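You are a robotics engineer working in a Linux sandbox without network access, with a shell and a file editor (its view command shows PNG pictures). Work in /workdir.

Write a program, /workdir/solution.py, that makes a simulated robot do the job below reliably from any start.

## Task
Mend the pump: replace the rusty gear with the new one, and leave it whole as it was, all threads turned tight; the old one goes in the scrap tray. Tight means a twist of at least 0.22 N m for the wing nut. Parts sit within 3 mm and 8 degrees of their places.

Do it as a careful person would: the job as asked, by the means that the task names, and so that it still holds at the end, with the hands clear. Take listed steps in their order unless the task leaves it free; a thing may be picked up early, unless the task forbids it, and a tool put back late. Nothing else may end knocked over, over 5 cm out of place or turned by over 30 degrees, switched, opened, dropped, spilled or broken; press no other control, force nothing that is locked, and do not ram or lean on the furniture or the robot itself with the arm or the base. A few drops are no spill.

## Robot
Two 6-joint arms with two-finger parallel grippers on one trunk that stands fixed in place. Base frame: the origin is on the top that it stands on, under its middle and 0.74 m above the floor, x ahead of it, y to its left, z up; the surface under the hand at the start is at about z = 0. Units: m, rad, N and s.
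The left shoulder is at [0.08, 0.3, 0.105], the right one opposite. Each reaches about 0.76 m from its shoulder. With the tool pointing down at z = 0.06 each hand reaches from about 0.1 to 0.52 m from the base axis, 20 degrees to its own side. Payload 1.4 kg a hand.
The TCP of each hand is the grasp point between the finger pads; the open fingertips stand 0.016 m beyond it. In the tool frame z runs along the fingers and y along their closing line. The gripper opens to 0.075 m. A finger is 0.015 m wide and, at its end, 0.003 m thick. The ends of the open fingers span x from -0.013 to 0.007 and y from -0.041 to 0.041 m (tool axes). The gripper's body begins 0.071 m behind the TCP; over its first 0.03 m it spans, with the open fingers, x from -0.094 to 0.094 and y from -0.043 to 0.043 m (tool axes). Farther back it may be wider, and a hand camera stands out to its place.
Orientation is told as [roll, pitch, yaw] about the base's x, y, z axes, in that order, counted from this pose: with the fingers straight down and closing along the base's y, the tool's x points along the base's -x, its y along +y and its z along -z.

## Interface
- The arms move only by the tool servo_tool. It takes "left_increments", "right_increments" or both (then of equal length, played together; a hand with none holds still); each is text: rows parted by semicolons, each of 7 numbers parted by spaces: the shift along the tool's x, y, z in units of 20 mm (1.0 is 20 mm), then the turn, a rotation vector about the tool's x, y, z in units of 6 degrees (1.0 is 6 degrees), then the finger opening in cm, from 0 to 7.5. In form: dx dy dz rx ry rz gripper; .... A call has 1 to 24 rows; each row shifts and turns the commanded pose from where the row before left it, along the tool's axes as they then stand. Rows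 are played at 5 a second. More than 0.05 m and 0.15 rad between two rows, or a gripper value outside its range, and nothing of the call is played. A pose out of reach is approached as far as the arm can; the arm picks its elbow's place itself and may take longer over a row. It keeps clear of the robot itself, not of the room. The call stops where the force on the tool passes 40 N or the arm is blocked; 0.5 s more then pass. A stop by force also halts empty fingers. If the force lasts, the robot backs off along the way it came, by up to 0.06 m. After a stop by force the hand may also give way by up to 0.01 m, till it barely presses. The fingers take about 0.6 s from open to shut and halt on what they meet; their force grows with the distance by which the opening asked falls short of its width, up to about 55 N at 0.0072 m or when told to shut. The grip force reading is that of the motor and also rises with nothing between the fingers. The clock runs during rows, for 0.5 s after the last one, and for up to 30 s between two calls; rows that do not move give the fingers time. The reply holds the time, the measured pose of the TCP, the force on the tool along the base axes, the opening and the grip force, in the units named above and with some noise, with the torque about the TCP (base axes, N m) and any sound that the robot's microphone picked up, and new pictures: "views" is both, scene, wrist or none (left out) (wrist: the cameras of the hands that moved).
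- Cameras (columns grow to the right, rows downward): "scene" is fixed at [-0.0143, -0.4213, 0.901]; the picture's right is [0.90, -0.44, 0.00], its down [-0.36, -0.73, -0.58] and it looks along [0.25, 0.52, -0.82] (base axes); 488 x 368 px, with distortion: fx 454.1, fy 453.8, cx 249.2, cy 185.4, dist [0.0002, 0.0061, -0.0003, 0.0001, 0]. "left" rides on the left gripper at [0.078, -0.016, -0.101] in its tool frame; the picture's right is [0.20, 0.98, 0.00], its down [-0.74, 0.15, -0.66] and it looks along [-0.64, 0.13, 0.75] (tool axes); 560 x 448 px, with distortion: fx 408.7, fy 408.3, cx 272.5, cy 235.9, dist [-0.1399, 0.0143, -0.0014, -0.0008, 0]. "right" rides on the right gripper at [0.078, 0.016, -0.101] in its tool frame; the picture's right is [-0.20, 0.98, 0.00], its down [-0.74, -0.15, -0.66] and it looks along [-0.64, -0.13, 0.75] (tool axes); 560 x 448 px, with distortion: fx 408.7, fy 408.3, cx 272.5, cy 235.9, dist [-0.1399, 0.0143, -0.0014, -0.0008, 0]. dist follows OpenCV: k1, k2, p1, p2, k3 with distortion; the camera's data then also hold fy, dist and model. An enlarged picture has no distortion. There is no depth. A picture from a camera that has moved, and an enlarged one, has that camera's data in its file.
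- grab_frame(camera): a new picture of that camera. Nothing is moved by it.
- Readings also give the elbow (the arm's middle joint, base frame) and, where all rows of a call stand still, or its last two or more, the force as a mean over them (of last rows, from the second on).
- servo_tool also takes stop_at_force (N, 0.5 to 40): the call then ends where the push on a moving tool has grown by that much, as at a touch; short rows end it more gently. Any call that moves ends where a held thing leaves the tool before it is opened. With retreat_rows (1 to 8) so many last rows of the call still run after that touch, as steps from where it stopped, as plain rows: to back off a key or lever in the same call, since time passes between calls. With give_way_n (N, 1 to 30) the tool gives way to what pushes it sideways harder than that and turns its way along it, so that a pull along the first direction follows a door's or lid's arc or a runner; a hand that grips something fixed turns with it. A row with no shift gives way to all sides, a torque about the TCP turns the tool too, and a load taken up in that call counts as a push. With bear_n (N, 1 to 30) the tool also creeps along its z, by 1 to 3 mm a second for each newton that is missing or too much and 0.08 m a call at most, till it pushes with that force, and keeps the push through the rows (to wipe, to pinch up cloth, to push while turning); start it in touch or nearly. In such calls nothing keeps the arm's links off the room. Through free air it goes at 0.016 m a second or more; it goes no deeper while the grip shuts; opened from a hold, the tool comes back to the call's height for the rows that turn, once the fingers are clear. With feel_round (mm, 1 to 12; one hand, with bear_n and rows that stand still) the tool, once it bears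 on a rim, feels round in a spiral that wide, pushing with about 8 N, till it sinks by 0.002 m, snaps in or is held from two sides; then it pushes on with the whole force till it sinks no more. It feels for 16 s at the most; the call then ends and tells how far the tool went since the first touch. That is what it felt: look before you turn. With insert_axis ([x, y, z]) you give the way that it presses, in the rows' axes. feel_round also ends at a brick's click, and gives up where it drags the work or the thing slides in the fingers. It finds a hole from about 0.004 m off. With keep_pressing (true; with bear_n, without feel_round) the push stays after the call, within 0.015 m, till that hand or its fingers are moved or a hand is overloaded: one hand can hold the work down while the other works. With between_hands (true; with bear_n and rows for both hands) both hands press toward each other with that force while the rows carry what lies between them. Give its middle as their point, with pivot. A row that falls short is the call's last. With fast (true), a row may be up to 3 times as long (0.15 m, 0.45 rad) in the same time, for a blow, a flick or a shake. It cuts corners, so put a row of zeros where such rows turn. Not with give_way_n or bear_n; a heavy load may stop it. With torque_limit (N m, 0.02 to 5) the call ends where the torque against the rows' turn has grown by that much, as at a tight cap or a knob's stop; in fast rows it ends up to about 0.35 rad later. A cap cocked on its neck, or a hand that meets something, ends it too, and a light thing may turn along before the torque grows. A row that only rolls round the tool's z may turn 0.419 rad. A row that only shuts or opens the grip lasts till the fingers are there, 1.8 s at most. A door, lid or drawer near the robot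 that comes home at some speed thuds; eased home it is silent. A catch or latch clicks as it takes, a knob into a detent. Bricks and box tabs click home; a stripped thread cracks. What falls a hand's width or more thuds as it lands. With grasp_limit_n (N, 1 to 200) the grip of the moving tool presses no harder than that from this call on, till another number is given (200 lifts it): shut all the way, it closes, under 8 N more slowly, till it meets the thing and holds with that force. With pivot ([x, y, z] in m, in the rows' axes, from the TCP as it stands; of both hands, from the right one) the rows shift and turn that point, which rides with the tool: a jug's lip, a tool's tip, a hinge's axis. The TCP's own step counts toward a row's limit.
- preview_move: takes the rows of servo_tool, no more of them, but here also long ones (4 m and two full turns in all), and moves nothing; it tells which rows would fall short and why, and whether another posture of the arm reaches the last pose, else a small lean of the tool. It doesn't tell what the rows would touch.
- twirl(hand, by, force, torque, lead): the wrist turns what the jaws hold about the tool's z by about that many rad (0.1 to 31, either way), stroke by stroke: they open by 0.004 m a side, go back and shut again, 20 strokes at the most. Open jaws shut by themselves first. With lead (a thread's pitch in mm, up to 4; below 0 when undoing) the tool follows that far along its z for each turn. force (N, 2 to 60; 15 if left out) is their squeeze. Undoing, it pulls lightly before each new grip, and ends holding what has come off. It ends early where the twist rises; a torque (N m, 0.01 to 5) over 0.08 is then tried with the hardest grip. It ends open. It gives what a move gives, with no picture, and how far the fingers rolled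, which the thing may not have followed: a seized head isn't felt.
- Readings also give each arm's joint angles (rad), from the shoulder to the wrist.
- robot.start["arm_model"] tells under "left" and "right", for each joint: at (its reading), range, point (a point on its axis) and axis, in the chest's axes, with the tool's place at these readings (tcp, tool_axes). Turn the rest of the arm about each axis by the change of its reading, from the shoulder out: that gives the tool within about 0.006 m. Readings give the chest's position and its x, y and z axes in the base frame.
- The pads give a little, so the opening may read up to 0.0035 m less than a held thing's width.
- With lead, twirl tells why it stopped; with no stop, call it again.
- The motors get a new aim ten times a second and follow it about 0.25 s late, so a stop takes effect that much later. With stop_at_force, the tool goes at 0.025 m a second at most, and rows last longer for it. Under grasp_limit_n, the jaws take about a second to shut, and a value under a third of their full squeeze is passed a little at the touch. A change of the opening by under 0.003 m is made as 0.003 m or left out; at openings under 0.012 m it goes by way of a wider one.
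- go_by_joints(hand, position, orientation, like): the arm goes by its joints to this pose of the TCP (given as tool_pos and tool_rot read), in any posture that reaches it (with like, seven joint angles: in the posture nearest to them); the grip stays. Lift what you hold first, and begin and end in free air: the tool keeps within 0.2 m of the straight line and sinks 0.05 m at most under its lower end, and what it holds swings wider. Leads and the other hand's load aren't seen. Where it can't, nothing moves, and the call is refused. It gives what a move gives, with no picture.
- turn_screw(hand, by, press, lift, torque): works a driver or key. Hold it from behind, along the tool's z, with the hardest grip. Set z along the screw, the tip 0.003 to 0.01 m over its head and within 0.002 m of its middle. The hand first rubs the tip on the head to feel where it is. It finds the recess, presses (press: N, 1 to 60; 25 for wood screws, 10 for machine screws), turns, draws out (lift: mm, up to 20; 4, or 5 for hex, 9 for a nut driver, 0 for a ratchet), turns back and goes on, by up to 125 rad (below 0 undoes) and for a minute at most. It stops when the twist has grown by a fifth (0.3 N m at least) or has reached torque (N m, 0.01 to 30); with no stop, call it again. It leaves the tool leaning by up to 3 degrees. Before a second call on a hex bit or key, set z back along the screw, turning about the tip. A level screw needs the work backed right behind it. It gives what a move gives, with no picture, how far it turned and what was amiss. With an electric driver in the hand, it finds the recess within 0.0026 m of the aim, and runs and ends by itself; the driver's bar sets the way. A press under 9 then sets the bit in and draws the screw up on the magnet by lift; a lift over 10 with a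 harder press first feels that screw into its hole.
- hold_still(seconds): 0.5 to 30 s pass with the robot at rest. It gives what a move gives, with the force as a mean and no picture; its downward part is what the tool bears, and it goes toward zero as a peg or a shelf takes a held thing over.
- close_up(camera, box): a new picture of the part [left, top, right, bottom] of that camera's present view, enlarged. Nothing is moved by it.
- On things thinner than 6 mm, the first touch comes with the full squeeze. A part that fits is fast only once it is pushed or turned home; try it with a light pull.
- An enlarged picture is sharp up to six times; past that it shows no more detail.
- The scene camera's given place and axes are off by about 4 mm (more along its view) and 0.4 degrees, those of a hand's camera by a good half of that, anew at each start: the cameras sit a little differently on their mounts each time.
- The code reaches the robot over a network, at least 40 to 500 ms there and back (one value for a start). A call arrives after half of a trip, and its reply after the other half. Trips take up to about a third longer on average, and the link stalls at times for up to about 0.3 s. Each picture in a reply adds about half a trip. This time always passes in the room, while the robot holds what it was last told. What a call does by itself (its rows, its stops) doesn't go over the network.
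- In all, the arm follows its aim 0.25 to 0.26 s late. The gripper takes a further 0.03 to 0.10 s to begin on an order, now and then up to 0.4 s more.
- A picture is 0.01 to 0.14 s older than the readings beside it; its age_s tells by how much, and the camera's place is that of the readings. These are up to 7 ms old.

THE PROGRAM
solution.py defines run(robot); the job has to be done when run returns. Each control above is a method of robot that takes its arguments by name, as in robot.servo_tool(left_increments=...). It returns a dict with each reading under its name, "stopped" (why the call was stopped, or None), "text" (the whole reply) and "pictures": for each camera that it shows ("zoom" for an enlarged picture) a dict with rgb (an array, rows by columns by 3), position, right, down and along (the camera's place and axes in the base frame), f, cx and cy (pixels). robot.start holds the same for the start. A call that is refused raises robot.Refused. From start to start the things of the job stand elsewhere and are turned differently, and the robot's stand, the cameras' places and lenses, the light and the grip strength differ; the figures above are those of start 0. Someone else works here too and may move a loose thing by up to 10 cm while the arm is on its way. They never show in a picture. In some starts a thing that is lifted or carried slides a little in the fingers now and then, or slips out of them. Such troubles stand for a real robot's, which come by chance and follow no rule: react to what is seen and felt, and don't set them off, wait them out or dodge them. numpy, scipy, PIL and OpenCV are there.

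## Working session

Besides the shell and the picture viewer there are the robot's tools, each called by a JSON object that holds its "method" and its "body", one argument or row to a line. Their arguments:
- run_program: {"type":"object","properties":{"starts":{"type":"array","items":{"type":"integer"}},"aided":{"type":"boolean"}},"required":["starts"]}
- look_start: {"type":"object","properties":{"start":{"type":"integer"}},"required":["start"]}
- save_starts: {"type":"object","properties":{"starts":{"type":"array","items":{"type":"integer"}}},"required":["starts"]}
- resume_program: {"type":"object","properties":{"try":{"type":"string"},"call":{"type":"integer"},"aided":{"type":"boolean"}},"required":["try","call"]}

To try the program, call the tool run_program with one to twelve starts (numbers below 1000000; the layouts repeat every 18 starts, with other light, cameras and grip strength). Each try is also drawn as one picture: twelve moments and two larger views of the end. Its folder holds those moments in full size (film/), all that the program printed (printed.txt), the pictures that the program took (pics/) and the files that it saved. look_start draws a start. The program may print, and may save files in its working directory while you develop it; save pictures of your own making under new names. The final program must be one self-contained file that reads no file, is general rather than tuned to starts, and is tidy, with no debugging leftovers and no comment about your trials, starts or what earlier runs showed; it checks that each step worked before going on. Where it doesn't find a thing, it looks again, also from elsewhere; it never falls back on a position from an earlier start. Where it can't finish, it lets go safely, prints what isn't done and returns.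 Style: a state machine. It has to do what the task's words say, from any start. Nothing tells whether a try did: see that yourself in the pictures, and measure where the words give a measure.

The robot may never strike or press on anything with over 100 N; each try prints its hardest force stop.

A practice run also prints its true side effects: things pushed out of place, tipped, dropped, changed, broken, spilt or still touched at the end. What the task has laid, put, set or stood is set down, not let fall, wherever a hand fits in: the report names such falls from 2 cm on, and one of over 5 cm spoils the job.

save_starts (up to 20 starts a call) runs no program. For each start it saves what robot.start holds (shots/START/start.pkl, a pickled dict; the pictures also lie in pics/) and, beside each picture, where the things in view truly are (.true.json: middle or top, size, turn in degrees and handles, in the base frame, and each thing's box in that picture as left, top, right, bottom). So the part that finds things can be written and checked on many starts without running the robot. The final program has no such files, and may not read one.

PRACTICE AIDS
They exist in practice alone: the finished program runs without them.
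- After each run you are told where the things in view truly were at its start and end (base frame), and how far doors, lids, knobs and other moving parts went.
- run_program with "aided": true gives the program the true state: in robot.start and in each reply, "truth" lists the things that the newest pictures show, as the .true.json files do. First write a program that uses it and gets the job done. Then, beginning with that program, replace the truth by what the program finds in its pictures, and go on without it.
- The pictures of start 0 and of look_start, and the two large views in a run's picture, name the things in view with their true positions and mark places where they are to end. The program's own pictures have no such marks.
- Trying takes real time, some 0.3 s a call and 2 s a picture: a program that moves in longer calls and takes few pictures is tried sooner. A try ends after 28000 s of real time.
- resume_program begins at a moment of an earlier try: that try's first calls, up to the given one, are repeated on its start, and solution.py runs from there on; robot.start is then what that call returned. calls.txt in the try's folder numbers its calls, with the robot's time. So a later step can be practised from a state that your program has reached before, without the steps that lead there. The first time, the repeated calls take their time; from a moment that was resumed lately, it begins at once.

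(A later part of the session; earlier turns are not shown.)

```bash
cd /workdir && cat src/g_bench.py
```

```text
# ---------------------------------------------------------------- the bench: what is where, and how to move it

class Relief:
    """How high things stand over the table, grown by several margins."""
    MARGINS = np.array([2, 4, 8, 14, 22]) * MM

    def __init__(self, heights):
        self.bare = depth_in(heights == 0)
        self.levels = np.stack([grown(heights, margin) + margin for margin in self.MARGINS], -1)
        self.levels[..., -1] = np.maximum(self.levels[..., -1], 42 * MM)

    def clearance(self, points):
        """The widest margin that these points keep; 0 if they keep none."""
        return np.r_[0, self.MARGINS][(points[:, 2:] > self.levels[cells(points)]).all(0).sum()]


class Move:
    """A part to be taken by a hand with a grip, and put at a place in a pose like rest, for the onward hand."""

    def __init__(self, part, hand, hold, grip, place='table', rest=np.eye(4)):
        self.part, self.hand, self.hold, self.grip = part, hand, hold, grip
        self.place, self.rest, self.onward = place, rest, hand
        self.goal, self.cost = None, np.inf

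    def allows(self, rest):
        """Whether the hand comes from above and keeps off the table while it holds the part in this pose."""
        tool = rest @ self.grip
        return tool[2, 2] < -0.4 and abs(tool[2, 1]) < 0.4 and apply(tool, hand_shell(self.hold.opening))[:, 2].min() > 2.5 * MM

    def rightings(self, pose):
        """Poses in which to let go of a part taken from this one so that it ends more upright, each with its cost."""
        part = self.part
        for number, rest in enumerate(part.rests[:max(part.rest_at(pose), 1)]):
            axis = unit(np.cross(UP, (rest @ self.grip)[:3, 2]))
            tips = np.arange(6 * DEG, part.tip + DEG, 6 * DEG) if lies(pose) and not number else []
            for tip, tipped in [(0, rest), *((tip, part.standing(turn(axis * tip))) for tip in tips)]:
                if self.allows(tipped):
                    yield 3 * tip + 4 * (number > 0), tipped
                    break


def gear(name, colour, model, lying=None):
    holds = [Hold(12, 22, (0, 0, 53)), Hold(12, 25, (0, 0, 54), 6), Hold(35, 52, (0, 0, 29), 9), Hold(35, 44, (0, 0, 29), 3)]
    tumbles = [about_y(tilt * DEG) @ about_z(TOOTH / 2) for tilt in (90, 114, 61)]
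    return Part(name, model, (colour, 34, 32, TOOTH), (IDLER, 17.4, 37.4, 63), holds, tumbles, lying=lying)


def wear_plate():
    holds = [Hold(56, 75, (0, 0, 6.8)), *(Hold(56, 68, (x, 0, 6.8)) for x in (0, -25, 25, -50, 50))]
    return Part('wear plate', plate_model(), (ORANGE, 100, 8, np.pi), (0, 55, 103, 109), holds, sag=4)


def cover():
    holds = [Hold(56, 75, (0, 0, 9)), Hold(56, 75, (0, 0, 11), 6), *(Hold(56, 68, (x, 0, 15)) for x in (0, -25, 25, -50, 50)),
             *(Hold(22, 44, (0, y, 11), 5, about_x(np.pi / 2)) for y in (-21, 21))]
    tumbles = [about(angle * DEG) for about in (about_y, about_x) for angle in (-90, 90)] + [about_x(np.pi)]
    return Part('cover', cover_model(), (ALLOY, 100, 22, 2 * np.pi), (0, 63, 103, 109), holds, tumbles,
                lying=tumbled_cover_model(), tip=6, sag=5)


def washer(x):
    holds = [Hold(22, 40, (0, 0, 6.8)), Hold(22, 30, (0, 0, 4), 4)]
    glossy = washer_model((45, 42, 58), (25, 25, 30), stress=(0.7, 1.9, 1.5))
    return Part('washer', washer_model(BLACK), ((35, 37, 48), 22, 6, 0), (x, 85, 103, 109), holds, [about_y(np.pi / 2)],
                loose=glossy, tip=42)


def wing_nut(x):
    holds = [Hold(16, 48, (0, 0, 7)), Hold(16, 26, (0, 0, 7)), Hold(38, 50, (0, 0, 15), 5, about_z(np.pi / 2), sink=4)]
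    tumbles = [about_x(tilt * DEG) @ about_z(roll * DEG) for tilt, roll in ((90, -20), (90, 20), (118, 0))]
    return Part('wing nut', nut_model(), (BRASS, 24, 10, np.pi), (x, 93, 103, 109), holds, tumbles, tip=42)


class Bench:
    def __init__(self, hands):
        self.hands = hands
        self.old = gear('rusty gear', RUST, gear_model(RUST, (75, 38, 12)))
        self.new = gear('new gear', GREY, gear_model(GREY, MIRRORED, stress=(0.7, 1.5, 1.5), mirrors=True),
                        gear_model((140, 135, 137), stress=(0.25, 3, 2)))
        self.plate, self.cover = wear_plate(), cover()
        self.washers, self.nuts = list(map(washer, STUDS)), list(map(wing_nut, STUDS))
        self.new.place = 'table'
        self.stack = [self.plate, self.cover, *self.washers, *self.nuts]
        self.parts = [self.old, self.new, *self.stack]
        self.tight = set()
        self.tray = Thing('scrap tray', tray_model(), (YELLOW, 120, 20, np.pi))
        self.casing = body_model()
        self.pump = Thing('pump', self.landmark(), (RED, 110, 35, 2 * np.pi))
        self.leaflet = Thing('leaflet', leaflet_model(), (PAPER, 260, 130, 2 * np.pi))
        self.mesh = 0.0
        self.free = np.zeros(GRID.shape[:2], bool)

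    def firm(self):
        """The parts on the pump that look the same each time."""
        return [part for part in (self.plate, self.cover, *self.washers) if part.place == 'pump' and not self.proud(part)]

    def proud(self, part):
        """Whether a part on the pump stands higher than its seat."""
        return part.pose is not None and (part.pose - part.seat)[2, 3] > 3 * MM

    def landmark(self):
        return self.casing + [prism.moved(part.seat) for part in self.firm() for prism in part.model]

    def bodies(self, *without):
        """Models and poses of all that is known."""
        known = [(thing.model_at(thing.pose), thing.pose) for thing in (self.leaflet, self.tray, *self.parts)
                 if thing.pose is not None and thing not in without]
        return known + ([] if self.pump in without or self.pump.pose is None else [(self.casing, self.pump.pose)])

    def seat(self, part):
        return self.pump.pose @ part.seat

    def sight(self, hand):
        """Set a hand's errors right by its view of the pump."""
        return hand.sight(self.landmark(), self.pump.pose, self.bodies(self.pump, *self.firm()))

    def note_table(self, view):
        tones, seen, _ = unfold(view, 0, self.bodies())
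        self.free |= seen & is_table(tones)

    def spot_on_pump(self, part, view):
        """Fit a part over its seat, at whatever height and turn it has there."""
        others, seat, tries = [(model, shifted(pose, -UP * 2 * MM)) for model, pose in self.bodies(part)], self.seat(part), []
        turns = np.arange(0, part.period, 12 * DEG) if part.spins else [0.0]
        for angle, height in itertools.product(turns, np.arange(0, part.entry - seat[2, 3], 7 * MM)):
            poses = [seat @ flat(0, 0, height + z * MM, angle) for z in range(-3, 4)]
            tries += zip(Outline(view, part.model, poses[3], others, 260).scores(poses, 2), poses)
        starts = [pose for _, pose in sorted(tries, key=lambda found: -found[0])[:2]] + [part.pose] * (part.place == 'pump')
        fits = [refine(view, part.model, start, spread((0.7, 0.7, 2), (0.5, 0.5, 8)), part.middle, others, (8, 5, 3, 2.5))
                for start in starts]
        return max((fit for fit in fits if (fit.pose - seat)[2, 3] > -2 * MM), key=lambda fit: fit.evidence,
                   default=Fit(seat, 0.0, 0, np.eye(6)))

    def find(self, thing, views, doubted=()):
        """Look for a thing: on its seat if it was last near that, else on open table and not at the doubted places."""
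        likely = 0.15 + 0.85 * (thing is self.tray or depth_in(grown(self.free, 15 * MM) > 0) > 15 * MM)
        if thing.last_pose is not None:
            likely = likely + near(thing.last_pose[:3, 3], 0.13)
            if thing is not self.tray and norm((thing.last_pose - self.seat(thing))[:2, 3]) < 50 * MM:
                fit = max((self.spot_on_pump(thing, view) for view in views), key=lambda fit: fit.evidence)
                if thing.shown_by(fit):
                    thing.pose, thing.place = flat(*self.seat(thing)[:2, 3], fit.pose[2, 3], yaw_of(fit.pose)), 'pump'
                    return True
        if thing is self.old and any(map(self.shows_scrap, views)):
            thing.pose, thing.place = shifted(self.tray.pose, UP * 4 * MM), 'tray'
            return True
        for place in doubted:
            likely = likely * ~near(place, 30 * MM)
        thing.pose = thing.seek(views, self.bodies(thing), likely)
        return thing.pose is not None

    def shows_scrap(self, view):
        """Whether there is a patch of rust in the tray."""
        if self.tray.pose is None:
            return False
        tones, seen, _ = unfold(view, 30 * MM, self.bodies(self.tray, self.old))
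        inside = (np.abs(apply(inv(self.tray.pose), GRID)[..., :2]) < (0.07, 0.05)).all(-1)
        return (seen & inside & (np.abs(tones - self.old.colour) < (0.9, 0.1, 0.3)).all(-1)).sum() * CELL ** 2 > (18 * MM) ** 2

    def find_leaflet(self, views):
        """The leaflet is tall and easily brushed. Look for it behind the pump, where it faces the robot."""
        front = self.pump.pose @ flat(0, 0, 0, np.pi * (self.pump.pose[:3, 1] @ self.pump.pose[:3, 3] < 0))
        fits = [self.leaflet.spot(view, front @ flat(aside, 0.25), self.bodies(self.leaflet), 0.07, np.arange(-20, 21, 4) * DEG,
                                  spread((15, 15, 3), (1, 1, 5))) for view in views for aside in (-0.1, 0, 0.1)]
        fit = max(fits, key=lambda fit: fit.evidence)
        self.leaflet.pose = fit.pose if fit.score > 0.36 and fit.edges > 150 else None

    def strays(self):
        """The loose parts that lie on other things, the highest first."""
        heights = {part: apply(part.pose, part.middle)[2] - apply(part.resting(part.pose), part.middle)[2] for part in self.parts
                   if part.place == 'table' and part.floor(part.pose, heights_of(self.bodies(part))) is None}
        return [part for part in sorted(heights, key=heights.get, reverse=True) if heights[part] > 2.5 * MM]

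    def relief(self, *without):
        """Known things as they are. Where the table was never seen, something stands that is taller the wider it is."""
        standing = [part for part in self.parts if part.place == 'hand']
        self.free |= grown(heights_of(self.bodies(*standing)), 12 * MM) > 0
        depth = depth_in(grown(depth_in(~self.free) > 10 * MM, 15 * MM) > 0)
        robot = [([solid(disc(0, 0, 48), 0, 80, BLACK), solid(disc(0, 0, 30), 0, 500, BLACK)], np.eye(4))]
        robot += [([solid(disc(0, 0, 60), 0, 130, BLACK)], frame(hand.chain.base)) for hand in self.hands]
        unknown = np.where(depth > 0, np.clip(2.2 * depth - 30 * MM, 30 * MM, 0.3), 0)
        return Relief(np.maximum(heights_of(self.bodies(*without, *standing) + robot), unknown))

    # ---- planning

    def way_out(self, move, pose, place):
        """The tool's poses from where a part stands at that place till it is clear of it."""
        part = move.part
        rise = {'pump': part.clear + 3 * MM - pose[2, 3], 'tray': 45 * MM, 'table': 25 * MM}[place]
        poses = [pose @ move.grip, shifted(pose, UP * (rise + part.sag)) @ move.grip]
        if place == 'pump' and part in self.nuts:
            first = move.hand.chain.bearing(pose[:3, 3]) - heading(poses[0])
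            poses[1:] = [nudged(poses[0], np.r_[UP * z, UP * (first + angle * DEG)], pose[:3, 3])
                         for angle, z in ((-90, 8 * MM), (-45, 8 * MM), (0, 8 * MM), (45, 8 * MM), (90, rise))]
            eased = [move.hand.within_reach(pose, 9, 0) for pose in poses]
            poses = [pose if other is None else other for pose, other in zip(poses, eased)]
        return poses

    def strain(self, move, pose, place, relief):
        """How awkward it is to take or put a part at this pose; inf if it can't be done."""
        poses, points = self.way_out(move, pose, place), hand_shell(move.hold.thickness + 7 * MM, move.hold.opening)
        angles, points = move.hand.angles_for(poses[0]), apply(poses[0], points)
        bottom = apply(pose, move.part.shell)[:, 2].min()
        points[:, 2] += max(-bottom, 0)
        if move.part.place == 'hand':
            points[:, 2] += np.clip(bottom + 3 * MM - points[:, 2].min(), 0, 8 * MM)
        if move.hand.chain.slack(angles) < ROOM or not relief.clearance(points):
            return np.inf
        room, roomy = move.hand.room(*poses), relief.clearance(points + UP * (points[:, 2:] < 45 * MM) * 22 * MM)
        lean = np.pi - min(map(tilt_of, poses))
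        return np.inf if room < ROOM else 0.04 / room + 3 * lean + 0.2 * angles[5] ** 2 + 5 * MM / max(roomy, MM)

    def strain_to_right(self, moves, pose, relief):
        """How awkward it is to take a part, lying so, with the best of these moves that right it."""
        return min([9] + [cost + self.strain(move, pose, 'table', relief) for cost, move in moves])

    def spots(self, move, relief):
        """Places for a part, each with its cost, the cheapest first."""
        part = move.part
        if move.place == 'pump':
            return [(0.0, self.seat(part)[:3, 3])]
        if move.place == 'tray':
            return [(abs(x) * 10, apply(self.tray.pose, (x, 0, 4 * MM))) for x in (0, -0.025, 0.025)]
        points = GRID[::8, ::8][relief.bare[::8, ::8] > 28 * MM + np.ptp(part.shell[:, 1]) / 2]
        costs = 2 * np.linalg.norm(points - part.pose[:3, 3] * (1, 1, 0), axis=1)
        for hand in (move.hand, move.onward):
            out = points - hand.chain.base
            costs += 8 * np.maximum(np.abs(np.linalg.norm(out, axis=1) - 0.28) - 0.06, 0) + 20 * np.maximum(0.06 - out[:, 0], 0)
        return [(costs[i], points[i]) for i in np.argsort(costs)[:60]]

    def poses_at(self, move, point):
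        """A part's poses at a point that leave the hand turned this way or that."""
        part, bearing = move.part, move.hand.chain.bearing(point)
        facing = bearing - heading(move.rest @ move.grip)
        if move.place != 'pump':
            yaws = facing + np.arange(-105, 106, 35) * DEG
        elif part in self.nuts:
            yaws = [facing + np.pi / 2]
        elif part.round:
            yaws = facing + np.arange(-108, 109, 18) * DEG
            yaws = self.meshing(yaws) if part is self.new else yaws
        else:
            yaws = [yaw_of(self.pump.pose)]
        return [frame(point, about_z(yaw)) @ move.rest for yaw in yaws]

    def meshing(self, yaw):
        """The nearest turn at which the new gear's teeth stand as the old one's did."""
        return yaw + wrap(self.mesh - yaw, TOOTH)

    def aim(self, move, relief):
        """Choose where a move is to end; tells whether there is such a place."""
        part, move.goal, move.cost, found, sequels = move.part, None, np.inf, 0, []
        if move.place == 'table' and part.rest_at(move.rest):
            moves = [Move(part, hand, hold, grip) for _, hold, grip in part.grips(move.rest, part.holds[1:4]) for hand in self.hands]
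            sequels = [(cost, other) for other in moves if other.allows(move.rest) for cost, _ in other.rightings(move.rest)]
        for cost, point in self.spots(move, relief):
            poses = [pose for pose in self.poses_at(move, point)
                     if move.place != 'table' or relief.bare[cells(apply(pose, part.shell))].min() > 26 * MM]
            costs = [cost + self.strain(move, pose, move.place, relief) for pose in poses]
            if sequels:
                costs = [cost + (cost < move.cost and self.strain_to_right(sequels, pose, relief)) for cost, pose in zip(costs, poses)]
            if min(costs, default=np.inf) < move.cost:
                move.goal, move.cost = poses[int(np.argmin(costs))], min(costs)
            found += move.goal is not None
            if found > 5:
                break
        return move.goal is not None

    def picks(self, part, holds, relief):
        """The easiest move of each kind that takes a part from where it is, with its cost."""
        picks = {}
        for hand, (kind, hold, grip) in itertools.product(self.hands, part.grips(part.pose, holds)):
            move = Move(part, hand, hold, grip)
            cost = self.strain(move, part.pose, part.place, relief) + 0.1 * holds.index(hold)
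            if cost < picks.get((hand, kind), (np.inf,))[0]:
                points = apply(grip, hand_shell(hold.thickness + 2 * MM))
                if all(prism.clearance(points).min() > 0 for prism in part.model):
                    picks[hand, kind] = cost, move
        return sorted(picks.values(), key=lambda pick: pick[0])

    def endings(self, pick, place):
        """Where and how a part that is taken so may be put on its way to a place, each with its cost."""
        part = pick.part
        as_it_is = part.standing(part.resting(part.pose)[:3, :3]) if lies(part.pose) else np.eye(4)
        if place == 'tray' or pick.hold is part.holds[0]:
            yield 0, place, as_it_is
        for cost, rest in pick.rightings(part.pose):
            yield 10 + cost, 'table', rest
        if lies(part.pose) and pick.allows(as_it_is):
            yield 21, 'table', as_it_is

    def plan(self, part, place):
        """The least awkward move that brings a part to a place or, where none does, nearer to it by way of the table."""
        relief, target = self.relief(part), (self.tray.pose if place == 'tray' else self.seat(part))[:3, 3]
        for holds in [part.holds[:1]] * (not lies(part.pose)) + [part.holds[1:]] * (part.place != 'pump'):
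            options = [(cost + extra, Move(part, pick.hand, pick.hold, pick.grip, *ending))
                       for cost, pick in self.picks(part, holds, relief) for extra, *ending in self.endings(pick, place)]
            best, least, patience = None, np.inf, 16
            for cost, move in sorted(options, key=lambda option: option[0]):
                if place == 'tight':
                    return move
                if move.place != place:
                    move.onward = min(self.hands, key=lambda hand: norm(target - hand.chain.base))
                if cost < least - 0.3 and self.aim(move, relief) and cost + move.cost < least:
                    best, least = move, cost + move.cost
                patience -= best is not None
                if patience < 0:
                    break
            if best:
                return best
        return None

    def make_room(self, part):
        """A move that takes another loose part out of the way of this one, if there is any."""
        outline = apply(part.pose, part.shell[::5])[:, :2]
        gaps = {other: cdist(outline, apply(other.pose, other.shell[::5])[:, :2]).min()
                for other in self.parts if other.place == 'table' and other is not part}
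        for other in sorted(gaps, key=gaps.get):
            if gaps[other] < 22 * MM or (gaps[other] < 0.1 and self.picks(part, part.holds, self.relief(part, other))):
                move = self.plan(other, 'table')
                if move:
                    return move
        return None


class Route:
    """The search for a short way that leaves room for a hand; points lie on the hand and on what it holds."""
    DEAREST, GIRTH = 25.0, 0.12

    def __init__(self, hand, relief, points):
        self.hand, self.relief, self.points = hand, relief, points

    def kept(self, angles):
        return max(self.relief.clearance(apply(self.hand.pose_at(angles), self.points)), 0.5 * MM)

    def stops(self, angles, other):
        """Postures by which to leave or reach this one: above it, beside it, and drawn back with either roll."""
        hand, pose = self.hand, self.hand.pose_at(angles)
        shifts = [UP * z for z in (15, 35, 60, 100)]
        shifts += [about_z(yaw * DEG) @ (45, 0, z) for yaw in range(0, 360, 45) for z in (0, 35)]
        poses = [hand.within_reach(shifted(pose, shift * MM), inward=0) for shift in shifts]
        drawn = [hand.withdrawn(angles, height, reach) for height in (0.12, 0.17, 0.22) for reach in (np.inf, 0.27, 0.17)]
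        drawn += [np.r_[posture[:5], other[5]] for posture in drawn]
        return [hand.angles_for(pose) for pose in poses if pose is not None] + drawn

    def leg(self, start, end):
        """The cost of going evenly between two postures, and rows for it: the less room, the dearer and slower."""
        share, cost, rows = 0.0, 0.0, []
        while share < 1 and cost < self.DEAREST:
            angles = start + (end - start) * share
            speed, spin = np.linalg.norm((self.hand.chain.forward(angles)[1] @ (end - start)).reshape(2, 3), axis=1) + 1e-9
            kept, length = self.kept(angles), speed + self.GIRTH * spin
            step = min(max(1.2 * kept, 3 * MM) / length, 0.12 / spin, 1.000001 - share)
            share, cost = share + step, cost + step * length * (Relief.MARGINS[-1] / kept) ** 2
            rows.append(start + (end - start) * min(share, 1))
        return cost + 0.02, rows + [end]

    def rows(self, end):
        """Joint angles for the rows that lead to this posture; None if there is no way."""
        stops = [self.hand.aimed, end]
        for stop in self.stops(*stops) + self.stops(*stops[::-1]):
            if self.kept(stop) > 3 * MM and min(norm(stop - other) for other in stops) > 0.02:
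                stops.append(stop)
        poses = np.array([self.hand.pose_at(stop) for stop in stops])
        cramp = np.array([2 * Relief.MARGINS[-1] ** 2 / self.kept(stop) for stop in stops]) - 0.03
        lengths = cdist(poses[:, :3, 3], poses[:, :3, 3]) + self.GIRTH * cdist(stops, stops, 'chebyshev')
        costs, legs = 1.3 * lengths + cramp + cramp[:, None], {}
        while True:
            totals, before = dijkstra(costs, indices=0, return_predecessors=True)
            if totals[1] >= self.DEAREST:
                return None
            way = [(before[1], 1)]
            while way[0][0] != 0:
                way.insert(0, (before[way[0][0]], way[0][0]))
            if all(leg in legs for leg in way):
                return [angles for leg in way for angles in legs[leg]]
            for a, b in set(way) - set(legs):
                costs[a, b], legs[a, b] = self.leg(stops[a], stops[b])
```

```bash
cd /workdir && sed -n 1,290p src/h_job.py
```

```text
# ---------------------------------------------------------------- the job

OUTLOOKS = [(45, 0.22, 0.26, 88, 24), (-15, 0.22, 0.21, 88, 12), (15, 0.18, 0.2, -22, 12), (-30, 0.18, 0.2, -66, 12),
            (-45, 0.14, 0.2, -88, 24)]
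SEARCHES = [[(0, 0), (0, 60), (0, -60)], [(0.09, 100), (0.09, -100), (-0.1, 0)]]
PARKED = (30, 0.17, 0.18, 0, 5)
THREAD, TIGHT = 7.5 * MM, 0.34


class Setback(Exception):
    """A step did not work; the text says how."""


class NoWay(Setback):
    """A hand can't get to a pose, and has not moved."""


def screwed(pose, angle):
    """A nut's pose after it is turned so far on its thread."""
    return pose @ flat(0, 0, PITCH * angle / (2 * np.pi), angle)


class Job:
    """The state machine. A state is a method that does one step, checks it and returns the next state."""

    def __init__(self, robot):
        self.robot = robot
        self.hands = [Hand(robot, side) for side in ('right', 'left')]
        self.bench = Bench(self.hands)
        self.move = self.part = self.hand = self.sought = None
        self.setbacks, self.in_a_row, self.doubted = collections.Counter(), 0, []
        self.given_up, self.last_tries = False, 4

    def run(self):
        state, budget = self.survey, 400
        while state:
            budget -= 1
            self.given_up |= budget < 0
            try:
                state = state()
            except (Setback, self.robot.Refused) as setback:
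                state = self.weigh(setback)

    def weigh(self, setback):
        """The state that follows a setback."""
        print(f'{self.part.name if self.part else "pump"}: {setback}')
        self.setbacks[self.part] += 1
        self.in_a_row += 1
        self.given_up |= self.in_a_row > 9 or self.setbacks[self.part] > 15
        if self.given_up:
            self.last_tries -= 1
            if self.last_tries < 0:
                return self.abandon if self.last_tries == -1 else self.report
        return self.recover

    # ---- motions and looks

    @property
    def holding(self):
        return self.part is not None and self.part.place == 'hand'

    def gripped(self):
        return abs(self.hand.width - self.move.hold.thickness + MM) < 3.5 * MM

    def check(self, stopped=None):
        """After a motion: it ran to its end, and a part that was in the hand still is."""
        if self.holding:
            self.part.pose = self.hand.pose @ inv(self.move.grip)
            if not self.gripped():
                raise Setback('it slipped out of the fingers')
        if stopped:
            raise Setback(stopped)

    def swing(self, hand, posture, look=True):
        """Go between postures that lie high over the table."""
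        hand.regain()
        self.check(hand.play([(angles, 0) for angles in hand.sweep(hand.aimed, posture)], look))

    def travel(self, hand, pose, opening=None, look=True):
        """Go clear of everything to a pose, or as near to it as the arm reaches."""
        hand.regain()
        relief, width, steps = self.bench.relief(), round(hand.width + 2 * MM, 3), []
        if opening is not None and abs(opening - hand.width) > 3 * MM:
            swept, rise = apply(hand.goal, hand_shell(width, opening)), 0.0
            while relief.clearance(swept + UP * rise) < 4 * MM and rise < 60 * MM:
                rise += 10 * MM
            if rise:
                self.check(hand.move(shifted(hand.goal, UP * rise), stride=10 * MM))
            width, steps = opening + 2 * MM, [(None, opening)] * 2
        points = hand_shell(width)
        if self.holding and hand is self.hand:
            points = np.vstack([points, apply(inv(self.move.grip), self.part.shell)])
        end = hand.within_reach(pose)
        way = end is not None and Route(hand, relief, points).rows(hand.angles_for(end))
        if not way:
            raise NoWay('the hand has no clear way')
        self.check(hand.play(steps + [(angles, opening) for angles in way], look))

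    def park(self, hand):
        if norm(hand.aimed - hand.posture(*PARKED)) > 0.15:
            self.travel(hand, hand.pose_at(hand.posture(*PARKED)), 0, look=False)

    def scene(self):
        return View(self.robot.grab_frame(camera='scene')['pictures']['scene'])

    def look_round(self):
        """Both hands look over the table and at the pump. Gives their views."""
        pump, shots, seen = self.bench.pump, [], 0
        for hand in self.hands:
            outward = np.sign(hand.chain.base[1]) / DEG
            self.swing(hand, hand.posture(hand.chain.bearing(hand.read[:3, 3]) * outward, 0.22, 0.19, 0, 11), look=False)
            for outlook in OUTLOOKS:
                self.swing(hand, hand.posture(*outlook))
                shots.append((hand, hand.snapshot()))
            if pump.pose is None:
                found = pump.seek([hand.view(shot) for hand, shot in shots], [], doubt=spread((15, 15, 10), (4, 4, 8)))
                pump.pose = None if found is None else pump.resting(found)
            if pump.pose is not None:
                bearing, reach = hand.chain.bearing(pump.pose[:3, 3]) * outward, norm(pump.pose[:3, 3] - hand.chain.base)
                for aside, back, *rest in ((0, 0.06, 0.2, 0, 15), (8, 0.04, 0.19, -50, 20), (-8, 0.04, 0.19, 50, 20),
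                                           (0, 0.1, 0.17, 0, 5)):
                    posture = hand.posture(bearing + aside, min(reach - back, 0.33), *rest)
                    if hand.chain.slack(posture) > 0:
                        self.swing(hand, posture)
                        seen += self.bench.sight(hand)
                        shots.append((hand, hand.snapshot()))
            self.swing(hand, hand.withdrawn(hand.aimed, 0.18, 0.18), look=False)
            self.swing(hand, hand.posture(*PARKED), look=False)
        if seen < 2:
            raise Setback('the hands do not see the pump')
        views = [hand.view(shot) for hand, shot in shots]
        for view in views:
            self.bench.note_table(view)
        return views

    def sight(self):
        seen = self.bench.sight(self.hand)
        self.check()
        return seen

    def regard(self, span):
        """Look at the part of the move where it should be, and set its pose right; tells whether it is there."""
        part, bench, before = self.part, self.bench, self.part.pose
        if part.place == 'pump':
            if not self.sight() and span > 10 * MM:
                raise Setback('the hand does not see the pump')
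            fit = bench.spot_on_pump(part, self.hand.view())
            if fit.holds:
                rise, angle = (fit.pose - before)[2, 3], wrap(yaw_of(fit.pose) - yaw_of(before), part.period or 1)
                part.pose = before @ flat(0, 0, rise * (abs(rise) > 2.5 * MM), angle * part.spins)
        else:
            turns = [0] + [-12, 12] * bool(part.period or lies(before)) + [180] * (part is bench.cover)
            fit = part.spot(self.hand.view(), before, bench.bodies(part), span, np.multiply(turns, DEG))
            part.pose = fit.pose if fit.holds else before
        if part.round and not lies(part.pose):
            self.move.grip = flat(0, 0, 0, yaw_of(inv(part.pose) @ before)) @ self.move.grip
        return fit.holds

    def regard_in_hand(self):
        """Measure how the part sits between the fingers, where it may have slid."""
        part, move, hand = self.part, self.move, self.hand
        view, pose, axes = hand.view(), hand.pose @ inv(move.grip), hand.pose[:3, :3]
        model, others, pivot = part.model_at(pose), self.bench.bodies(part), apply(move.grip, move.hold.touch)
        spin = spread(0, (0, 0, 6 * part.spins), pose[:3, :3])
        snug = max((refine(view, model, pose @ flat(0, 0, 0, angle * DEG), spread((1, 0.4, 1), (0.5, 0.8, 0.5), axes) + spin,
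                           pivot, others, (6, 4, 2.5, 2.5)) for angle in ((0, -14, 14) if part.spins else (0,))),
                   key=lambda fit: fit.score)
        tipped = [nudged(snug.pose, np.r_[0, 0, 0, axes[:, 1] * angle * DEG], apply(snug.pose, pivot)) for angle in range(-16, 17, 4)]
        starts = sorted((slide(view, model, start, 10 * MM, others, pivot, axes.T[[0, 2]]) for start in tipped), key=lambda found: -found[1])
        loose = max((refine(view, model, start, spread((4, 0.4, 4), (0.5, 8, 0.5), axes) + spin, pivot, others, prior=snug.pose)
                     for start, _ in starts[:2]), key=lambda fit: fit.score)
        fit = loose if loose.score > snug.score + 0.07 else snug
        if fit.holds:
            move.grip = inv(fit.pose) @ hand.pose
        self.check()

    def rise(self, height, force=10):
        """Draw straight up, as far as the arm reaches; tells whether nothing held it back."""
        end = self.hand.within_reach(shifted(self.hand.goal, UP * height), inward=0)
        return end is not None and self.hand.press(end, force) < 6 * MM

    def let_go(self):
        """Open the fingers and lift them off the part."""
        hand, part = self.hand, self.part
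        hand.bear(0)
        hand.grip(max(self.move.hold.opening, hand.width))
        top = apply(part.pose, part.shell)[:, 2].max() if part.pose is not None else 30 * MM
        height = np.clip(top + 12 * MM - apply(hand.pose, hand_shell(WIDE))[:, 2].min(), 25 * MM, 95 * MM)
        end = hand.within_reach(shifted(hand.goal, UP * height))
        self.check(end is not None and hand.move(end, stride=8 * MM, look=True))

    # ---- turning a nut

    def swivel(self):
        """How far the hand is turned from the middle of its stroke."""
        return wrap(heading(self.hand.goal) - self.hand.chain.bearing(self.part.pose[:3, 3]))

    def stroke(self, end, stride, push=0.0, rest=0, **options):
        """Turn the held nut till the hand is swivelled so far; tells whether the twist stopped it."""
        nut, hand, start = self.part, self.hand, self.swivel()
        angles = np.linspace(0, end - start, int(abs(end - start) / stride) + 2)[1:]
        steps = hand.steps(shifted(screwed(nut.pose, angle), -UP * push) @ self.move.grip for angle in angles)
        stopped = hand.play(steps + [(None, None)] * rest, **options)
        nut.pose = screwed(nut.pose, self.swivel() - start)
        if (stopped and 'torque' not in stopped) or not self.gripped():
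            raise Setback(stopped or 'the fingers lost their hold')
        return bool(stopped)

    def regrip(self, way, look=False):
        """Let go of the nut, swivel the hand by half a turn and take hold again."""
        nut, hand, move = self.part, self.hand, self.move
        poses = [nut.pose @ flat(0, 0, 0, way * angle) @ move.grip for angle in np.linspace(0, np.pi, 10)[1:]]
        steps = [(None, move.hold.opening)] * 2 + hand.steps(poses)
        nut.pose = nut.pose @ flat(0, 0, 0, np.pi)
        if look:
            self.check(hand.play(steps, look, fast=True))
            self.sight()
            hand.settle(poses[-1], 1.2 * MM)
        self.check(hand.play(([] if look else steps + [(None, None)]) + [(None, move.hold.shut)] * 2, fast=True))
        if not self.gripped():
            raise Setback('the fingers missed it')

    def comes_off(self):
        """Try the held nut with a light pull; if it stays, stop pulling."""
        hand, here, low = self.hand, self.hand.goal, self.hand.pose[2, 3]
        hand.press(shifted(here, UP * 10 * MM), 4)
        if not self.gripped():
            raise Setback('the fingers lost their hold')
        if hand.pose[2, 3] - low > 6 * MM:
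            return True
        self.check(hand.move(here))
        return False

    # ---- the states

    def survey(self):
        """Find the pump, set the arms right by it, and see what else is on the table."""
        bench = self.bench
        scene = self.scene()
        found = bench.pump.seek([scene], [])
        bench.pump.pose = None if found is None or self.setbacks[None] % 2 else bench.pump.resting(found)
        views = self.look_round()
        for part in (bench.old, *bench.stack):
            part.pose = bench.seat(part)
        bench.find_leaflet([scene, self.scene()])
        for thing in (bench.tray, bench.new):
            bench.find(thing, views)
        return self.choose

    def steps_left(self):
        """What is still to be done, in order: each a part and where it is to go."""
        bench, steps = self.bench, []
        if bench.old.place == 'pump':
            if bench.new.pose is not None and lies(bench.new.pose):
                steps.append((bench.new, 'pump'))
            steps += [(part, 'table') for part in reversed(bench.stack) if part.place == 'pump']
        if bench.old.place != 'tray':
            steps.append((bench.old, 'tray'))
        for part in (bench.new, *bench.stack):
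            if part.place != 'pump':
                steps.append((part, 'pump'))
            elif part in bench.nuts and part not in bench.tight:
                steps.append((part, 'tight'))
            elif bench.proud(part):
                steps.append((part, 'table'))
        return steps

    def choose(self):
        """Plan the next move."""
        steps, bench = self.steps_left(), self.bench
        if self.given_up or not steps:
            return self.finish
        self.part, place = steps[0]
        for thing in bench.parts + [bench.tray] * (bench.old.place != 'tray'):
            if thing.pose is None:
                self.part, self.sought = self.part if thing is bench.tray else thing, thing
                return self.search
        errands = [(part, place if part is self.part else 'table') for part in bench.strays()] + steps[:1]
        move = next(filter(None, itertools.starmap(bench.plan, errands)), None) or bench.make_room(self.part)
        if move is None:
            self.move = None
            raise Setback('no hand can move it')
        self.move, self.part, self.hand = move, move.part, move.hand
        return self.approach

    def search(self):
        """Look for something that is not where it was: round that place first, then everywhere."""
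        thing, bench, hand = self.sought, self.bench, self.hand
        found = self.carry if self.holding else self.choose
        if thing.last_pose is not None and hand is not None:
```

```bash
cd /workdir && sed -n 290,560p src/h_job.py; cat dev/dbg.py dev/mk.sh dev/lab1.py
```

```text
        if thing.last_pose is not None and hand is not None:
            place = thing.last_pose[:3, 3] * (1, 1, 0)
            bearing = hand.chain.bearing(place)
            for looks in SEARCHES:
                views = []
                for beyond, yaw in looks:
                    with contextlib.suppress(NoWay):
                        pose = hand.facing(place + about_z(bearing) @ (beyond, 0, 0), bearing + yaw * DEG, 0.16)
                        self.travel(hand, pose, None if self.holding else 0)
                        self.sight()
                        views.append(hand.view())
                if views and bench.find(thing, views, self.doubted):
                    return found
        if self.holding:
            self.move.place = 'table'
            return self.carry
        for hand in self.hands:
            self.park(hand)
        if bench.find(thing, self.look_round(), self.doubted) or bench.find(thing, [self.scene()], self.doubted):
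            return found
        self.doubted = []
        raise Setback(f'the {thing.name} is nowhere to be seen')

    def miss(self, thing):
        """Note that a thing is not where it was thought to be."""
        thing.lose()
        raise Setback(f'the {thing.name} is not where it was')

    def approach(self):
        """Bring the open hand over the part, looking at it on the way."""
        part, move, planned = self.part, self.move, self.part.pose
        for hand in self.hands:
            if hand is not self.hand:
                self.park(hand)
        for span in [11 * MM] if part.place == 'pump' else [22 * MM, 11 * MM]:
            pose = shifted(part.pose @ move.grip, UP * 30 * MM)
            if span > 20 * MM:
                touch = apply(part.pose @ move.grip, move.hold.touch)
                pose = self.hand.facing(touch, heading(pose), max(apply(part.pose, part.shell)[:, 2].max() - touch[2] + 0.05, 0.095))
            self.travel(self.hand, pose, move.hold.opening)
            if not self.regard(span) and (part.place != 'pump' or self.setbacks[part]):
                self.miss(part)
            if norm((part.pose - planned)[:3, 3]) > 12 * MM or (not part.round and norm(gap(planned, part.pose)[3:]) > 1):
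                return self.choose
        return self.take

    def take(self):
        """Go down round the part and shut the fingers on it."""
        part, move, hand = self.part, self.move, self.hand
        above = hand.within_reach(shifted(part.pose @ move.grip, UP * 30 * MM))
        if above is not None:
            hand.settle(above, 1.5 * MM)
        if hand.press(part.pose @ move.grip, 8) > 7 * MM:
            raise Setback('the fingers met something on the way down')
        hand.settle(part.pose @ move.grip, 1.5 * MM)
        if not self.regard(6 * MM) and part.place != 'pump' and not self.in_a_row and not lies(part.pose):
            raise Setback('it is not seen between the fingers')
        hand.settle(part.pose @ move.grip)
        if move.hold.sink:
            hand.move(shifted(hand.goal, -UP * move.hold.sink), stride=2 * MM)
        self.check(hand.grip(move.hold.shut))
        if not self.gripped():
            raise Setback('the fingers missed it')
        if part.place == 'pump' and part in self.bench.nuts:
            return self.tighten if move.place == 'tight' else self.unscrew
        if part is self.bench.old and part.place == 'pump':
            self.bench.mesh = yaw_of(part.pose)
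        move.grip = move.hold.squared(inv(part.pose) @ hand.pose)
        return self.lift

    def unscrew(self):
        nut = self.part
        for count in range(20):
            if self.swivel() < np.pi / 2:
                self.stroke(np.pi / 2, 0.3 if count > 1 else 0.135, fast=count > 1)
            if (nut.pose - nut.seat)[2, 3] > THREAD - 0.3 * PITCH and self.comes_off():
                nut.pose = self.hand.pose @ inv(self.move.grip)
                return self.lift
            self.regrip(-1, look=count == 0)
        raise Setback('it does not come off')

    def lift(self):
        part = self.part
        clear = self.bench.way_out(self.move, part.pose, part.place)[-1]
        part.place = 'hand'
        self.bench.tight.discard(part)
        self.hand.bear(part.sag)
        self.check(self.hand.move(clear, stride=4 * MM, look=True))
        self.regard_in_hand()
        return self.carry

    def carry(self):
        """Bring the part over where it is to go."""
        part, move, hand, bench = self.part, self.move, self.hand, self.bench
        if move.place == 'tray' and bench.tray.pose is None:
            self.sought = bench.tray
            return self.search
        relief = bench.relief(part)
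        if self.given_up or not bench.aim(move, relief):
            move.place = 'table'
            if not bench.aim(move, relief):
                raise Setback('there is no room to put it down')
        over = bench.way_out(move, move.goal, move.place)[-1]
        if move.place == 'pump' and part in (bench.plate, bench.cover):
            across = bench.pump.pose[:3, 1]
            self.travel(hand, shifted(over, across * np.sign(across @ (hand.chain.base - over[:3, 3])) * 75 * MM))
            if not self.sight():
                raise Setback('the hand does not see the pump')
        self.travel(hand, over)
        if move.place == 'tray':
            fit = bench.tray.spot(hand.view(), bench.tray.resting(bench.tray.pose), bench.bodies(bench.tray), 20 * MM)
            if not fit.holds:
                self.miss(bench.tray)
            moved, bench.tray.pose = norm((fit.pose - bench.tray.pose)[:3, 3]), fit.pose
            if moved > 8 * MM:
                return self.carry
        return self.insert if move.place == 'pump' else self.set_down

    def set_down(self):
        part, move, hand = self.part, self.move, self.hand
        self.regard_in_hand()
        hand.settle(shifted(move.goal, UP * 25 * MM) @ move.grip, 2 * MM)
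        short = hand.press(shifted(move.goal, -UP * 12 * MM) @ move.grip, 4)
        self.check()
        if short > 20 * MM:
            self.bench.free &= ~near(move.goal[:3, 3], 30 * MM)
            raise Setback('something is in the way of putting it down')
        return self.release

    def line_up(self, height):
        """Hold the part true over its seat, at that height."""
        part, move, hand = self.part, self.move, self.hand
        for _ in range(2):
            self.sight()
            self.regard_in_hand()
            if part is self.bench.new:
                move.goal = frame(move.goal[:3, 3], about_z(self.bench.meshing(yaw_of(move.goal))))
            pose = shifted(move.goal, UP * (height - move.goal[2, 3])) @ move.grip
            eased = hand.within_reach(pose, 10, 0, ROOM / 2)
            hand.settle(pose if eased is None else eased, 0.6 * MM, 4)
        self.check()

    def work_in(self):
        """The part bears on a rim or a tooth: twist it or feel round till it sinks."""
        part, hand = self.part, self.hand
        if part is self.bench.new:
            here, centre, high = hand.goal, part.pose[:3, 3], part.pose[2, 3]
            self.check(hand.play(hand.steps(nudged(here, np.r_[-UP * 5 * MM, UP * 18 * DEG * np.sin(phase)], centre)
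                                            for phase in np.linspace(0, 2 * np.pi, 23))))
            if high - part.pose[2, 3] > 3 * MM:
                return
        hand.grip(None, bear_n=10, feel_round=5, insert_axis=[float(x) for x in -hand.aim[2, :3]])
        self.check()

    def insert(self):
        """Lower the part on to its seat."""
        part, move, hand = self.part, self.move, self.hand
        self.line_up(part.entry + 6 * MM)
        if part in self.bench.nuts:
            return self.start_thread
        for _ in range(4):
            short = hand.press(shifted(move.goal, -UP * 6 * MM) @ move.grip, 6)
            self.check()
            if short < 9 * MM:
                return self.release
            self.work_in()
        raise Setback('it does not go down to its seat')

    def start_thread(self):
        """Set the nut on its stud, and turn it under a light push till it holds."""
        nut, move, hand = self.part, self.move, self.hand
        hand.press(shifted(move.goal, UP * (THREAD - 5 * MM)) @ move.grip, 4)
        self.check()
        if self.setbacks[nut] % 2:
            self.work_in()
        rest = flat(*move.goal[:2, 3], move.goal[2, 3] + THREAD, yaw_of(move.goal))
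        move.grip = shifted(move.grip, UP * (nut.pose - rest)[2, 3])
        nut.pose = rest
        self.stroke(-np.pi / 2, 0.135, push=4 * MM)
        threaded = nut.pose
        hand.relax()
        if self.comes_off():
            raise Setback('the thread did not take')
        move.goal = threaded
        return self.release

    def tighten(self):
        """Run the nut down, then turn on in small steps till the twist exceeds that of the idle strokes by enough."""
        nut, hand, idle = self.part, self.hand, [0.07]
        for count in range(44):
            close = (nut.pose - nut.seat)[2, 3] < 2 * PITCH
            if self.swivel() <= -1.4:
                self.regrip(1, look=count < 2)
            elif self.stroke(-np.pi / 2, 0.135 if close else 0.3, fast=not close, torque_limit=0.15 if close else 0.25):
                twists = [0.0]
                while self.swivel() > -105 * DEG and len(twists) < 18:
                    self.stroke(self.swivel() - 3 * DEG, 0.1, rest=3)
                    twists.append(hand.torque[2])
                    if np.mean(twists[-2:]) > min(np.median(idle), 0.15) + TIGHT:
                        self.bench.tight.add(nut)
                        self.move.goal = frame(self.bench.seat(nut)[:3, 3], nut.pose[:3, :3])
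                        return self.release
            else:
                idle.append(hand.torque[2])
        raise Setback('it does not come tight')

    def release(self):
        """Let go of the part where it rests, and see that it stays there."""
        part, move, hand = self.part, self.move, self.hand
        hand.bear(0)
        hand.relax()
        self.check()
        on_pump = move.place in ('pump', 'tight')
        part.pose, part.place = (move.goal, 'pump') if on_pump else (part.resting(part.pose), move.place)
        self.let_go()
        if not self.regard(10 * MM) and not (part.place == 'tray' and self.bench.shows_scrap(hand.view())):
            self.miss(part)
        self.in_a_row, self.doubted = 0, []
        return self.choose

    def recover(self):
        """Get clear after a setback, and go on from how things stand."""
        if self.part is None:
            return self.report if self.given_up else self.survey
        part = self.part
        if self.holding and not self.gripped():
            part.lose()
        if self.holding:
            on_pump = self.move.place == 'pump' and norm((part.pose - self.bench.seat(part))[:2, 3]) < 10 * MM
            self.rise(max((part.clear + 3 * MM if on_pump else 50 * MM) - part.pose[2, 3], 3 * MM))
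            self.check()
            if self.setbacks[part] % 3 == 2:
                self.move.place = 'table'
            return self.carry
        if self.move is not None and self.move.part is part:
            self.let_go()
        if part.place == 'table' and part.pose is not None and self.in_a_row > 1:
            self.doubted += [part.pose[:3, 3]] * (self.in_a_row % 4 == 0)
            part.lose()
        return self.choose

    def abandon(self):
        """Nothing else works: lower what is held on to whatever lies under it, and let go."""
        if self.holding:
            self.hand.press(shifted(self.hand.goal, -UP * (self.part.pose[2, 3] + 5 * MM)), 4)
            self.hand.relax()
            self.part.place = 'table'
        if self.move is not None:
            self.let_go()
        return self.report

    def finish(self):
        for hand in self.hands:
            self.park(hand)
        return self.report

    def report(self):
        left = [f'{part.name} {"tight" if place == "tight" else "to the " + place}' for part, place in self.steps_left()]
        print('Not done: ' + ', '.join(left) if left else 'The pump is mended, and the rusty gear is in the scrap tray.')


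def run(robot):
    Job(robot).run()


import pickle, builtins, time, traceback
np.set_printoptions(precision=4, suppress=True, linewidth=170)
LOG=[]; _f=open('log.txt','w'); JOB=[None]; NCALL=[0]
def log(*a): builtins.print(*a,file=_f,flush=True)
def save(): pickle.dump(LOG,open('log.pkl','wb'))
def mmd(v): return '['+' '.join('%.1f'%x for x in np.asarray(v)*([1e3]*3+[1/DEG]*3)[:len(v)])+']'
def show(T): return '%s y%.1f t%.1f'%(mmd(T[:3,3]),yaw_of(T)/DEG,np.arccos(abs(T[2,2]).clip(0,1))/DEG)
class Spy:
    def __init__(s,robot): s.r=robot; s.start=robot.start; s.Refused=robot.Refused; s.last=robot.start; s.truth=robot.start.get('truth') or []; s.first={t['name']:t for t in s.truth}
    def __getattr__(s,name):
        def call(**kw):
            NCALL[0]+=1; r=getattr(s.r,name)(**kw); s.last=r
            if 'truth' in r:
                s.truth=r['truth']
                for t in s.truth: s.first.setdefault(t['name'],t)
            return r
        return call
NAMES={'washer':'thick washer','cover':'pump cover'}
def truth_of(part):
    j=JOB[0]; R=j.robot; c=R.first.get('pump cover')
    if c is None or part is None or j.bench.pump.pose is None: return ''
    P=flat(*c['centre'][:2],0,c['yaw']*DEG); D=j.bench.pump.pose@inv(P)
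    ts=[t for t in R.truth if t['name']==NAMES.get(part.name,part.name) or (part.name=='rusty gear' and t['name'] in('old gear','rusty gear','worn gear'))]
    ref=part.pose if part.pose is not None else part.last_pose
    if not ts or ref is None: return ''
    m=apply(ref,part.middle); t=min(ts,key=lambda t:norm(apply(D,t['centre'])-m))
    dy=wrap(t['yaw']*DEG+yaw_of(D)-yaw_of(ref),part.period or 1e-9)/DEG
    return 'TRUE-est%s dy%.0f tilt%s/%.0f'%(mmd(apply(D,t['centre'])-m),dy,t['tilt'],tilt_of(ref)/DEG)
_play=Hand.play
def play(s,steps,look=False,**kw):
    o={k[:4]:v for k,v in kw.items() if k!='insert_axis'}; r=_play(s,steps,look,**kw); L=s.robot.last
    extra=[l for l in L['text'].split('\n') if not l.startswith(('t:','left_','right_','chest','left joints','right joints','stopped in','head pan'))]
    why=(r or '').replace('stopped in row ','@').replace('the force on the tool changed by as much as was asked','force').replace('(left hand): ','').replace('(right hand): ','').split('; the comm')[0]
    log(' #%d %s t%.0f n%d'%(NCALL[0],s.side[0],L['t'],len(steps)),show(s.pose@frame(R=FINGERS_DOWN)),'lag'+mmd(gap(s.goal,s.pose)[:3]),'F%s Tz%.2f'%(mmd(s.force/1e3),s.torque[2]),'w%.1f/%.0f'%(s.width*1e3,s.opening*1e3),o or '',why[:120],*[e[:200] for e in extra])
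    return r
Hand.play=play
_snap=Hand.snapshot
def snap(s):
    v=_snap(s); j=JOB[0]
    if not(LOG and LOG[-1].get('raw') is s.picture):
        if LOG: LOG[-1].pop('raw',None)
        p=dict(s.picture); p['rgb']=cv2.imencode('.png',p['rgb'])[1]
        LOG.append(dict(call=NCALL[0],side=s.side,raw=s.picture,picture=p,pose=s.pose,read=s.read,width=s.width,mount=s.mount,truth=s.robot.truth,state=j.state,
            things=[(t.pose,getattr(t,'place',None)) for t in (j.bench.pump,j.bench.tray,*j.bench.parts)],part=j.bench.parts.index(j.part) if j.part else None,fits=[]))
    return v
Hand.snapshot=snap
_refine=refine; LAST=[]
def refine(*a,**k):
    f=_refine(*a,**k); LAST.append(f); del LAST[:-6]; return f
def fs(f): return '%.2f/%d'%(f.score,f.edges)
_sight=Hand.sight
def sight(s,*a,**k):
    T=s.pose; ok=_sight(s,*a,**k); LOG[-1]['pose']=s.pose; log('    sight',ok,fs(LAST[-1]),mmd(gap(T,s.pose))); return ok
Hand.sight=sight
_spot=Thing.spot; QUIET=[0]
def spot(s,view,pose,*a,**k):
    f=_spot(s,view,pose,*a,**k)
    if not QUIET[0]: log('    spot',s.name,fs(f),mmd(gap(pose,f.pose))); LOG and LOG[-1]['fits'].append((s.name,f.pose))
    return f
Thing.spot=spot
_sop=Bench.spot_on_pump
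def sop(s,part,view):
    f=_sop(s,part,view); log('    onpump',part.name,fs(f),mmd(gap(s.seat(part),f.pose))); LOG[-1]['fits'].append((part.name,f.pose)); return f
Bench.spot_on_pump=sop
_seek=Thing.seek
def seek(s,*a,**k):
    QUIET[0]=1; t=time.process_time(); p=_seek(s,*a,**k); QUIET[0]=0; log('    seek',s.name,None if p is None else show(p),'%.1fs'%(time.process_time()-t)); return p
Thing.seek=seek
_rih=Job.regard_in_hand
def rih(s):
    g=s.move.grip; _rih(s); log('    inhand',fs(max(LAST[-5 if s.part.spins else -3:-2],key=lambda f:f.score)),fs(max(LAST[-2:],key=lambda f:f.score)),mmd(gap(inv(g),inv(s.move.grip))),truth_of(s.part)); LOG[-1]['fits'].append((s.part.name,s.part.pose))
Job.regard_in_hand=rih
class Dumper(pickle.Pickler):
    def reducer_override(s,o):
        n=type(o).__name__
        if isinstance(o,Spy): return (int,())
        if n in('Job','Hand','Chain','Bench','Thing','Part','Hold','Move','Prism','Relief','View','Fit'):
            return (eval,('object.__new__(__import__("builtins").CLASSES["%s"])'%n,),{k:(None if k=='picture' else v) for k,v in o.__dict__.items()})
        return NotImplemented
import gzip
NDUMP=[0]
def dump(j):
    NDUMP[0]+=1
    if NDUMP[0]<7:
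        with gzip.open('job%d.pkl.gz'%NCALL[0],'wb',1) as f: Dumper(f).dump(j)
def traced(name):
    f=getattr(Job,name)
    def g(s,*a):
        s.state=name; name=='weigh' and dump(s); log(name.upper(),s.part.name if s.part else '',s.move.place if s.move else '',truth_of(s.part),*a); return f(s,*a)
    setattr(Job,name,g)
for _n in 'survey choose search approach take unscrew lift carry set_down insert start_thread tighten release recover abandon finish report weigh'.split(): traced(_n)
def run(robot):
    j=Job.__new__(Job); JOB[0]=j; j.state='init'
    try:
        j.__init__(Spy(robot)); j.run()
    except Exception:
        log(traceback.format_exc()); builtins.print(traceback.format_exc()[-600:])
    finally:
        if LOG: LOG[-1].pop('raw',None)
        if hasattr(j,'bench'): LOG.append(dict(free=np.packbits(j.bench.free),first=j.robot.first))
        save(); log('cpu',time.process_time())
#!/bin/sh
cd /workdir; cat src/[a-y]_*.py dev/dbg.py "$@" > solution.py; python3 -m py_compile solution.py

RNG=[None]
def lab_carry(s):
    part,move,hand,B=s.part,s.move,s.hand,s.bench
    if RNG[0] is None: RNG[0]=np.random.default_rng(int(abs(s.robot.start['left_force'][0])*1e3+abs(B.pump.pose[0,3])*1e6))
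    rng=RNG[0]; s.state='drop'; small=part in B.nuts+B.washers
    for k in range(30):
        a=rng.uniform(0,2*np.pi); d=rng.uniform(6,48) if small else rng.uniform(10,60)
        off=about_z(a)@(d*MM,0,0)
        if off@unit(B.pump.pose[:3,3]*(1,1,0))>0.4*d*MM: continue
        P=frame(B.seat(part)[:3,3]*(1,1,0)+off+UP*(rng.uniform(112,128)*MM if part not in (B.old,B.new) else rng.uniform(70,112)*MM),about_z(rng.uniform(-20,20)*DEG)@part.pose[:3,:3])
        if part in B.nuts or part is B.new: P=frame(P[:3,3],about_z(hand.chain.bearing(P[:3,3])-heading(P@move.grip))@P[:3,:3])
        if hand.within_reach(P@move.grip,8,0) is not None and B.relief().clearance(np.vstack([apply(P,part.shell),apply(P@move.grip,hand_shell(move.hold.opening))]))>=4*MM: break
    s.travel(hand,P@move.grip)
    hand.grip(move.hold.opening,4); hand.bear(0)
    part.place,part.last_pose,part.pose='table',part.pose,None
    place=part.last_pose[:3,3]*(1,1,0)
    for yaw in hand.chain.bearing(place)+np.array([0,60,-60])*DEG:
        try:
            s.travel(hand,hand.facing(place,yaw,0.16),0); s.sight(); LOG[-1]['last']=part.last_pose
        except Setback as e: log('lab',e)
    R=s.robot; c=R.first.get('pump cover'); D=B.pump.pose@inv(flat(*c['centre'][:2],0,c['yaw']*DEG))
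    ts=[t for t in R.truth if t['name']==NAMES.get(part.name,part.name) or (part.name=='rusty gear' and t['name'] in('old gear','rusty gear','worn gear'))]
    tw=[p for p in B.parts if p is not part and p.name==part.name]
    if tw and len(ts)>1: ts.remove(min(ts,key=lambda t:norm(apply(D,t['centre'])-apply(tw[0].pose,tw[0].middle))))
    if ts:
        t=min(ts,key=lambda t:norm((apply(D,t['centre'])-place)[:2])); X=apply(D,t['centre'])
        part.pose=frame(X-part.middle,about_z(t['yaw']*DEG+yaw_of(D)))
        msg='DROP %s from %s to %s tilt %s yaw %.0f'%(part.name,mmd(apply(inv(B.pump.pose),P[:3,3])),mmd(apply(inv(B.pump.pose),X)),t['tilt'],wrap(t['yaw']*DEG+yaw_of(D)-yaw_of(B.pump.pose))/DEG)
        for e in LOG[-3:]: e['drop']=(X,t['tilt'],t['yaw']*DEG+yaw_of(D))
    else: part.pose=flat(.6,.6); msg='DROP %s unseen'%part.name
    log(msg)
    if part is B.old: part.place='tray'
    return s.report if part is B.new else s.choose
_carry=Job.carry
Job.carry=lambda s: _carry(s) if lies(s.part.pose) else lab_carry(s)
Job.report=lambda s: None
```

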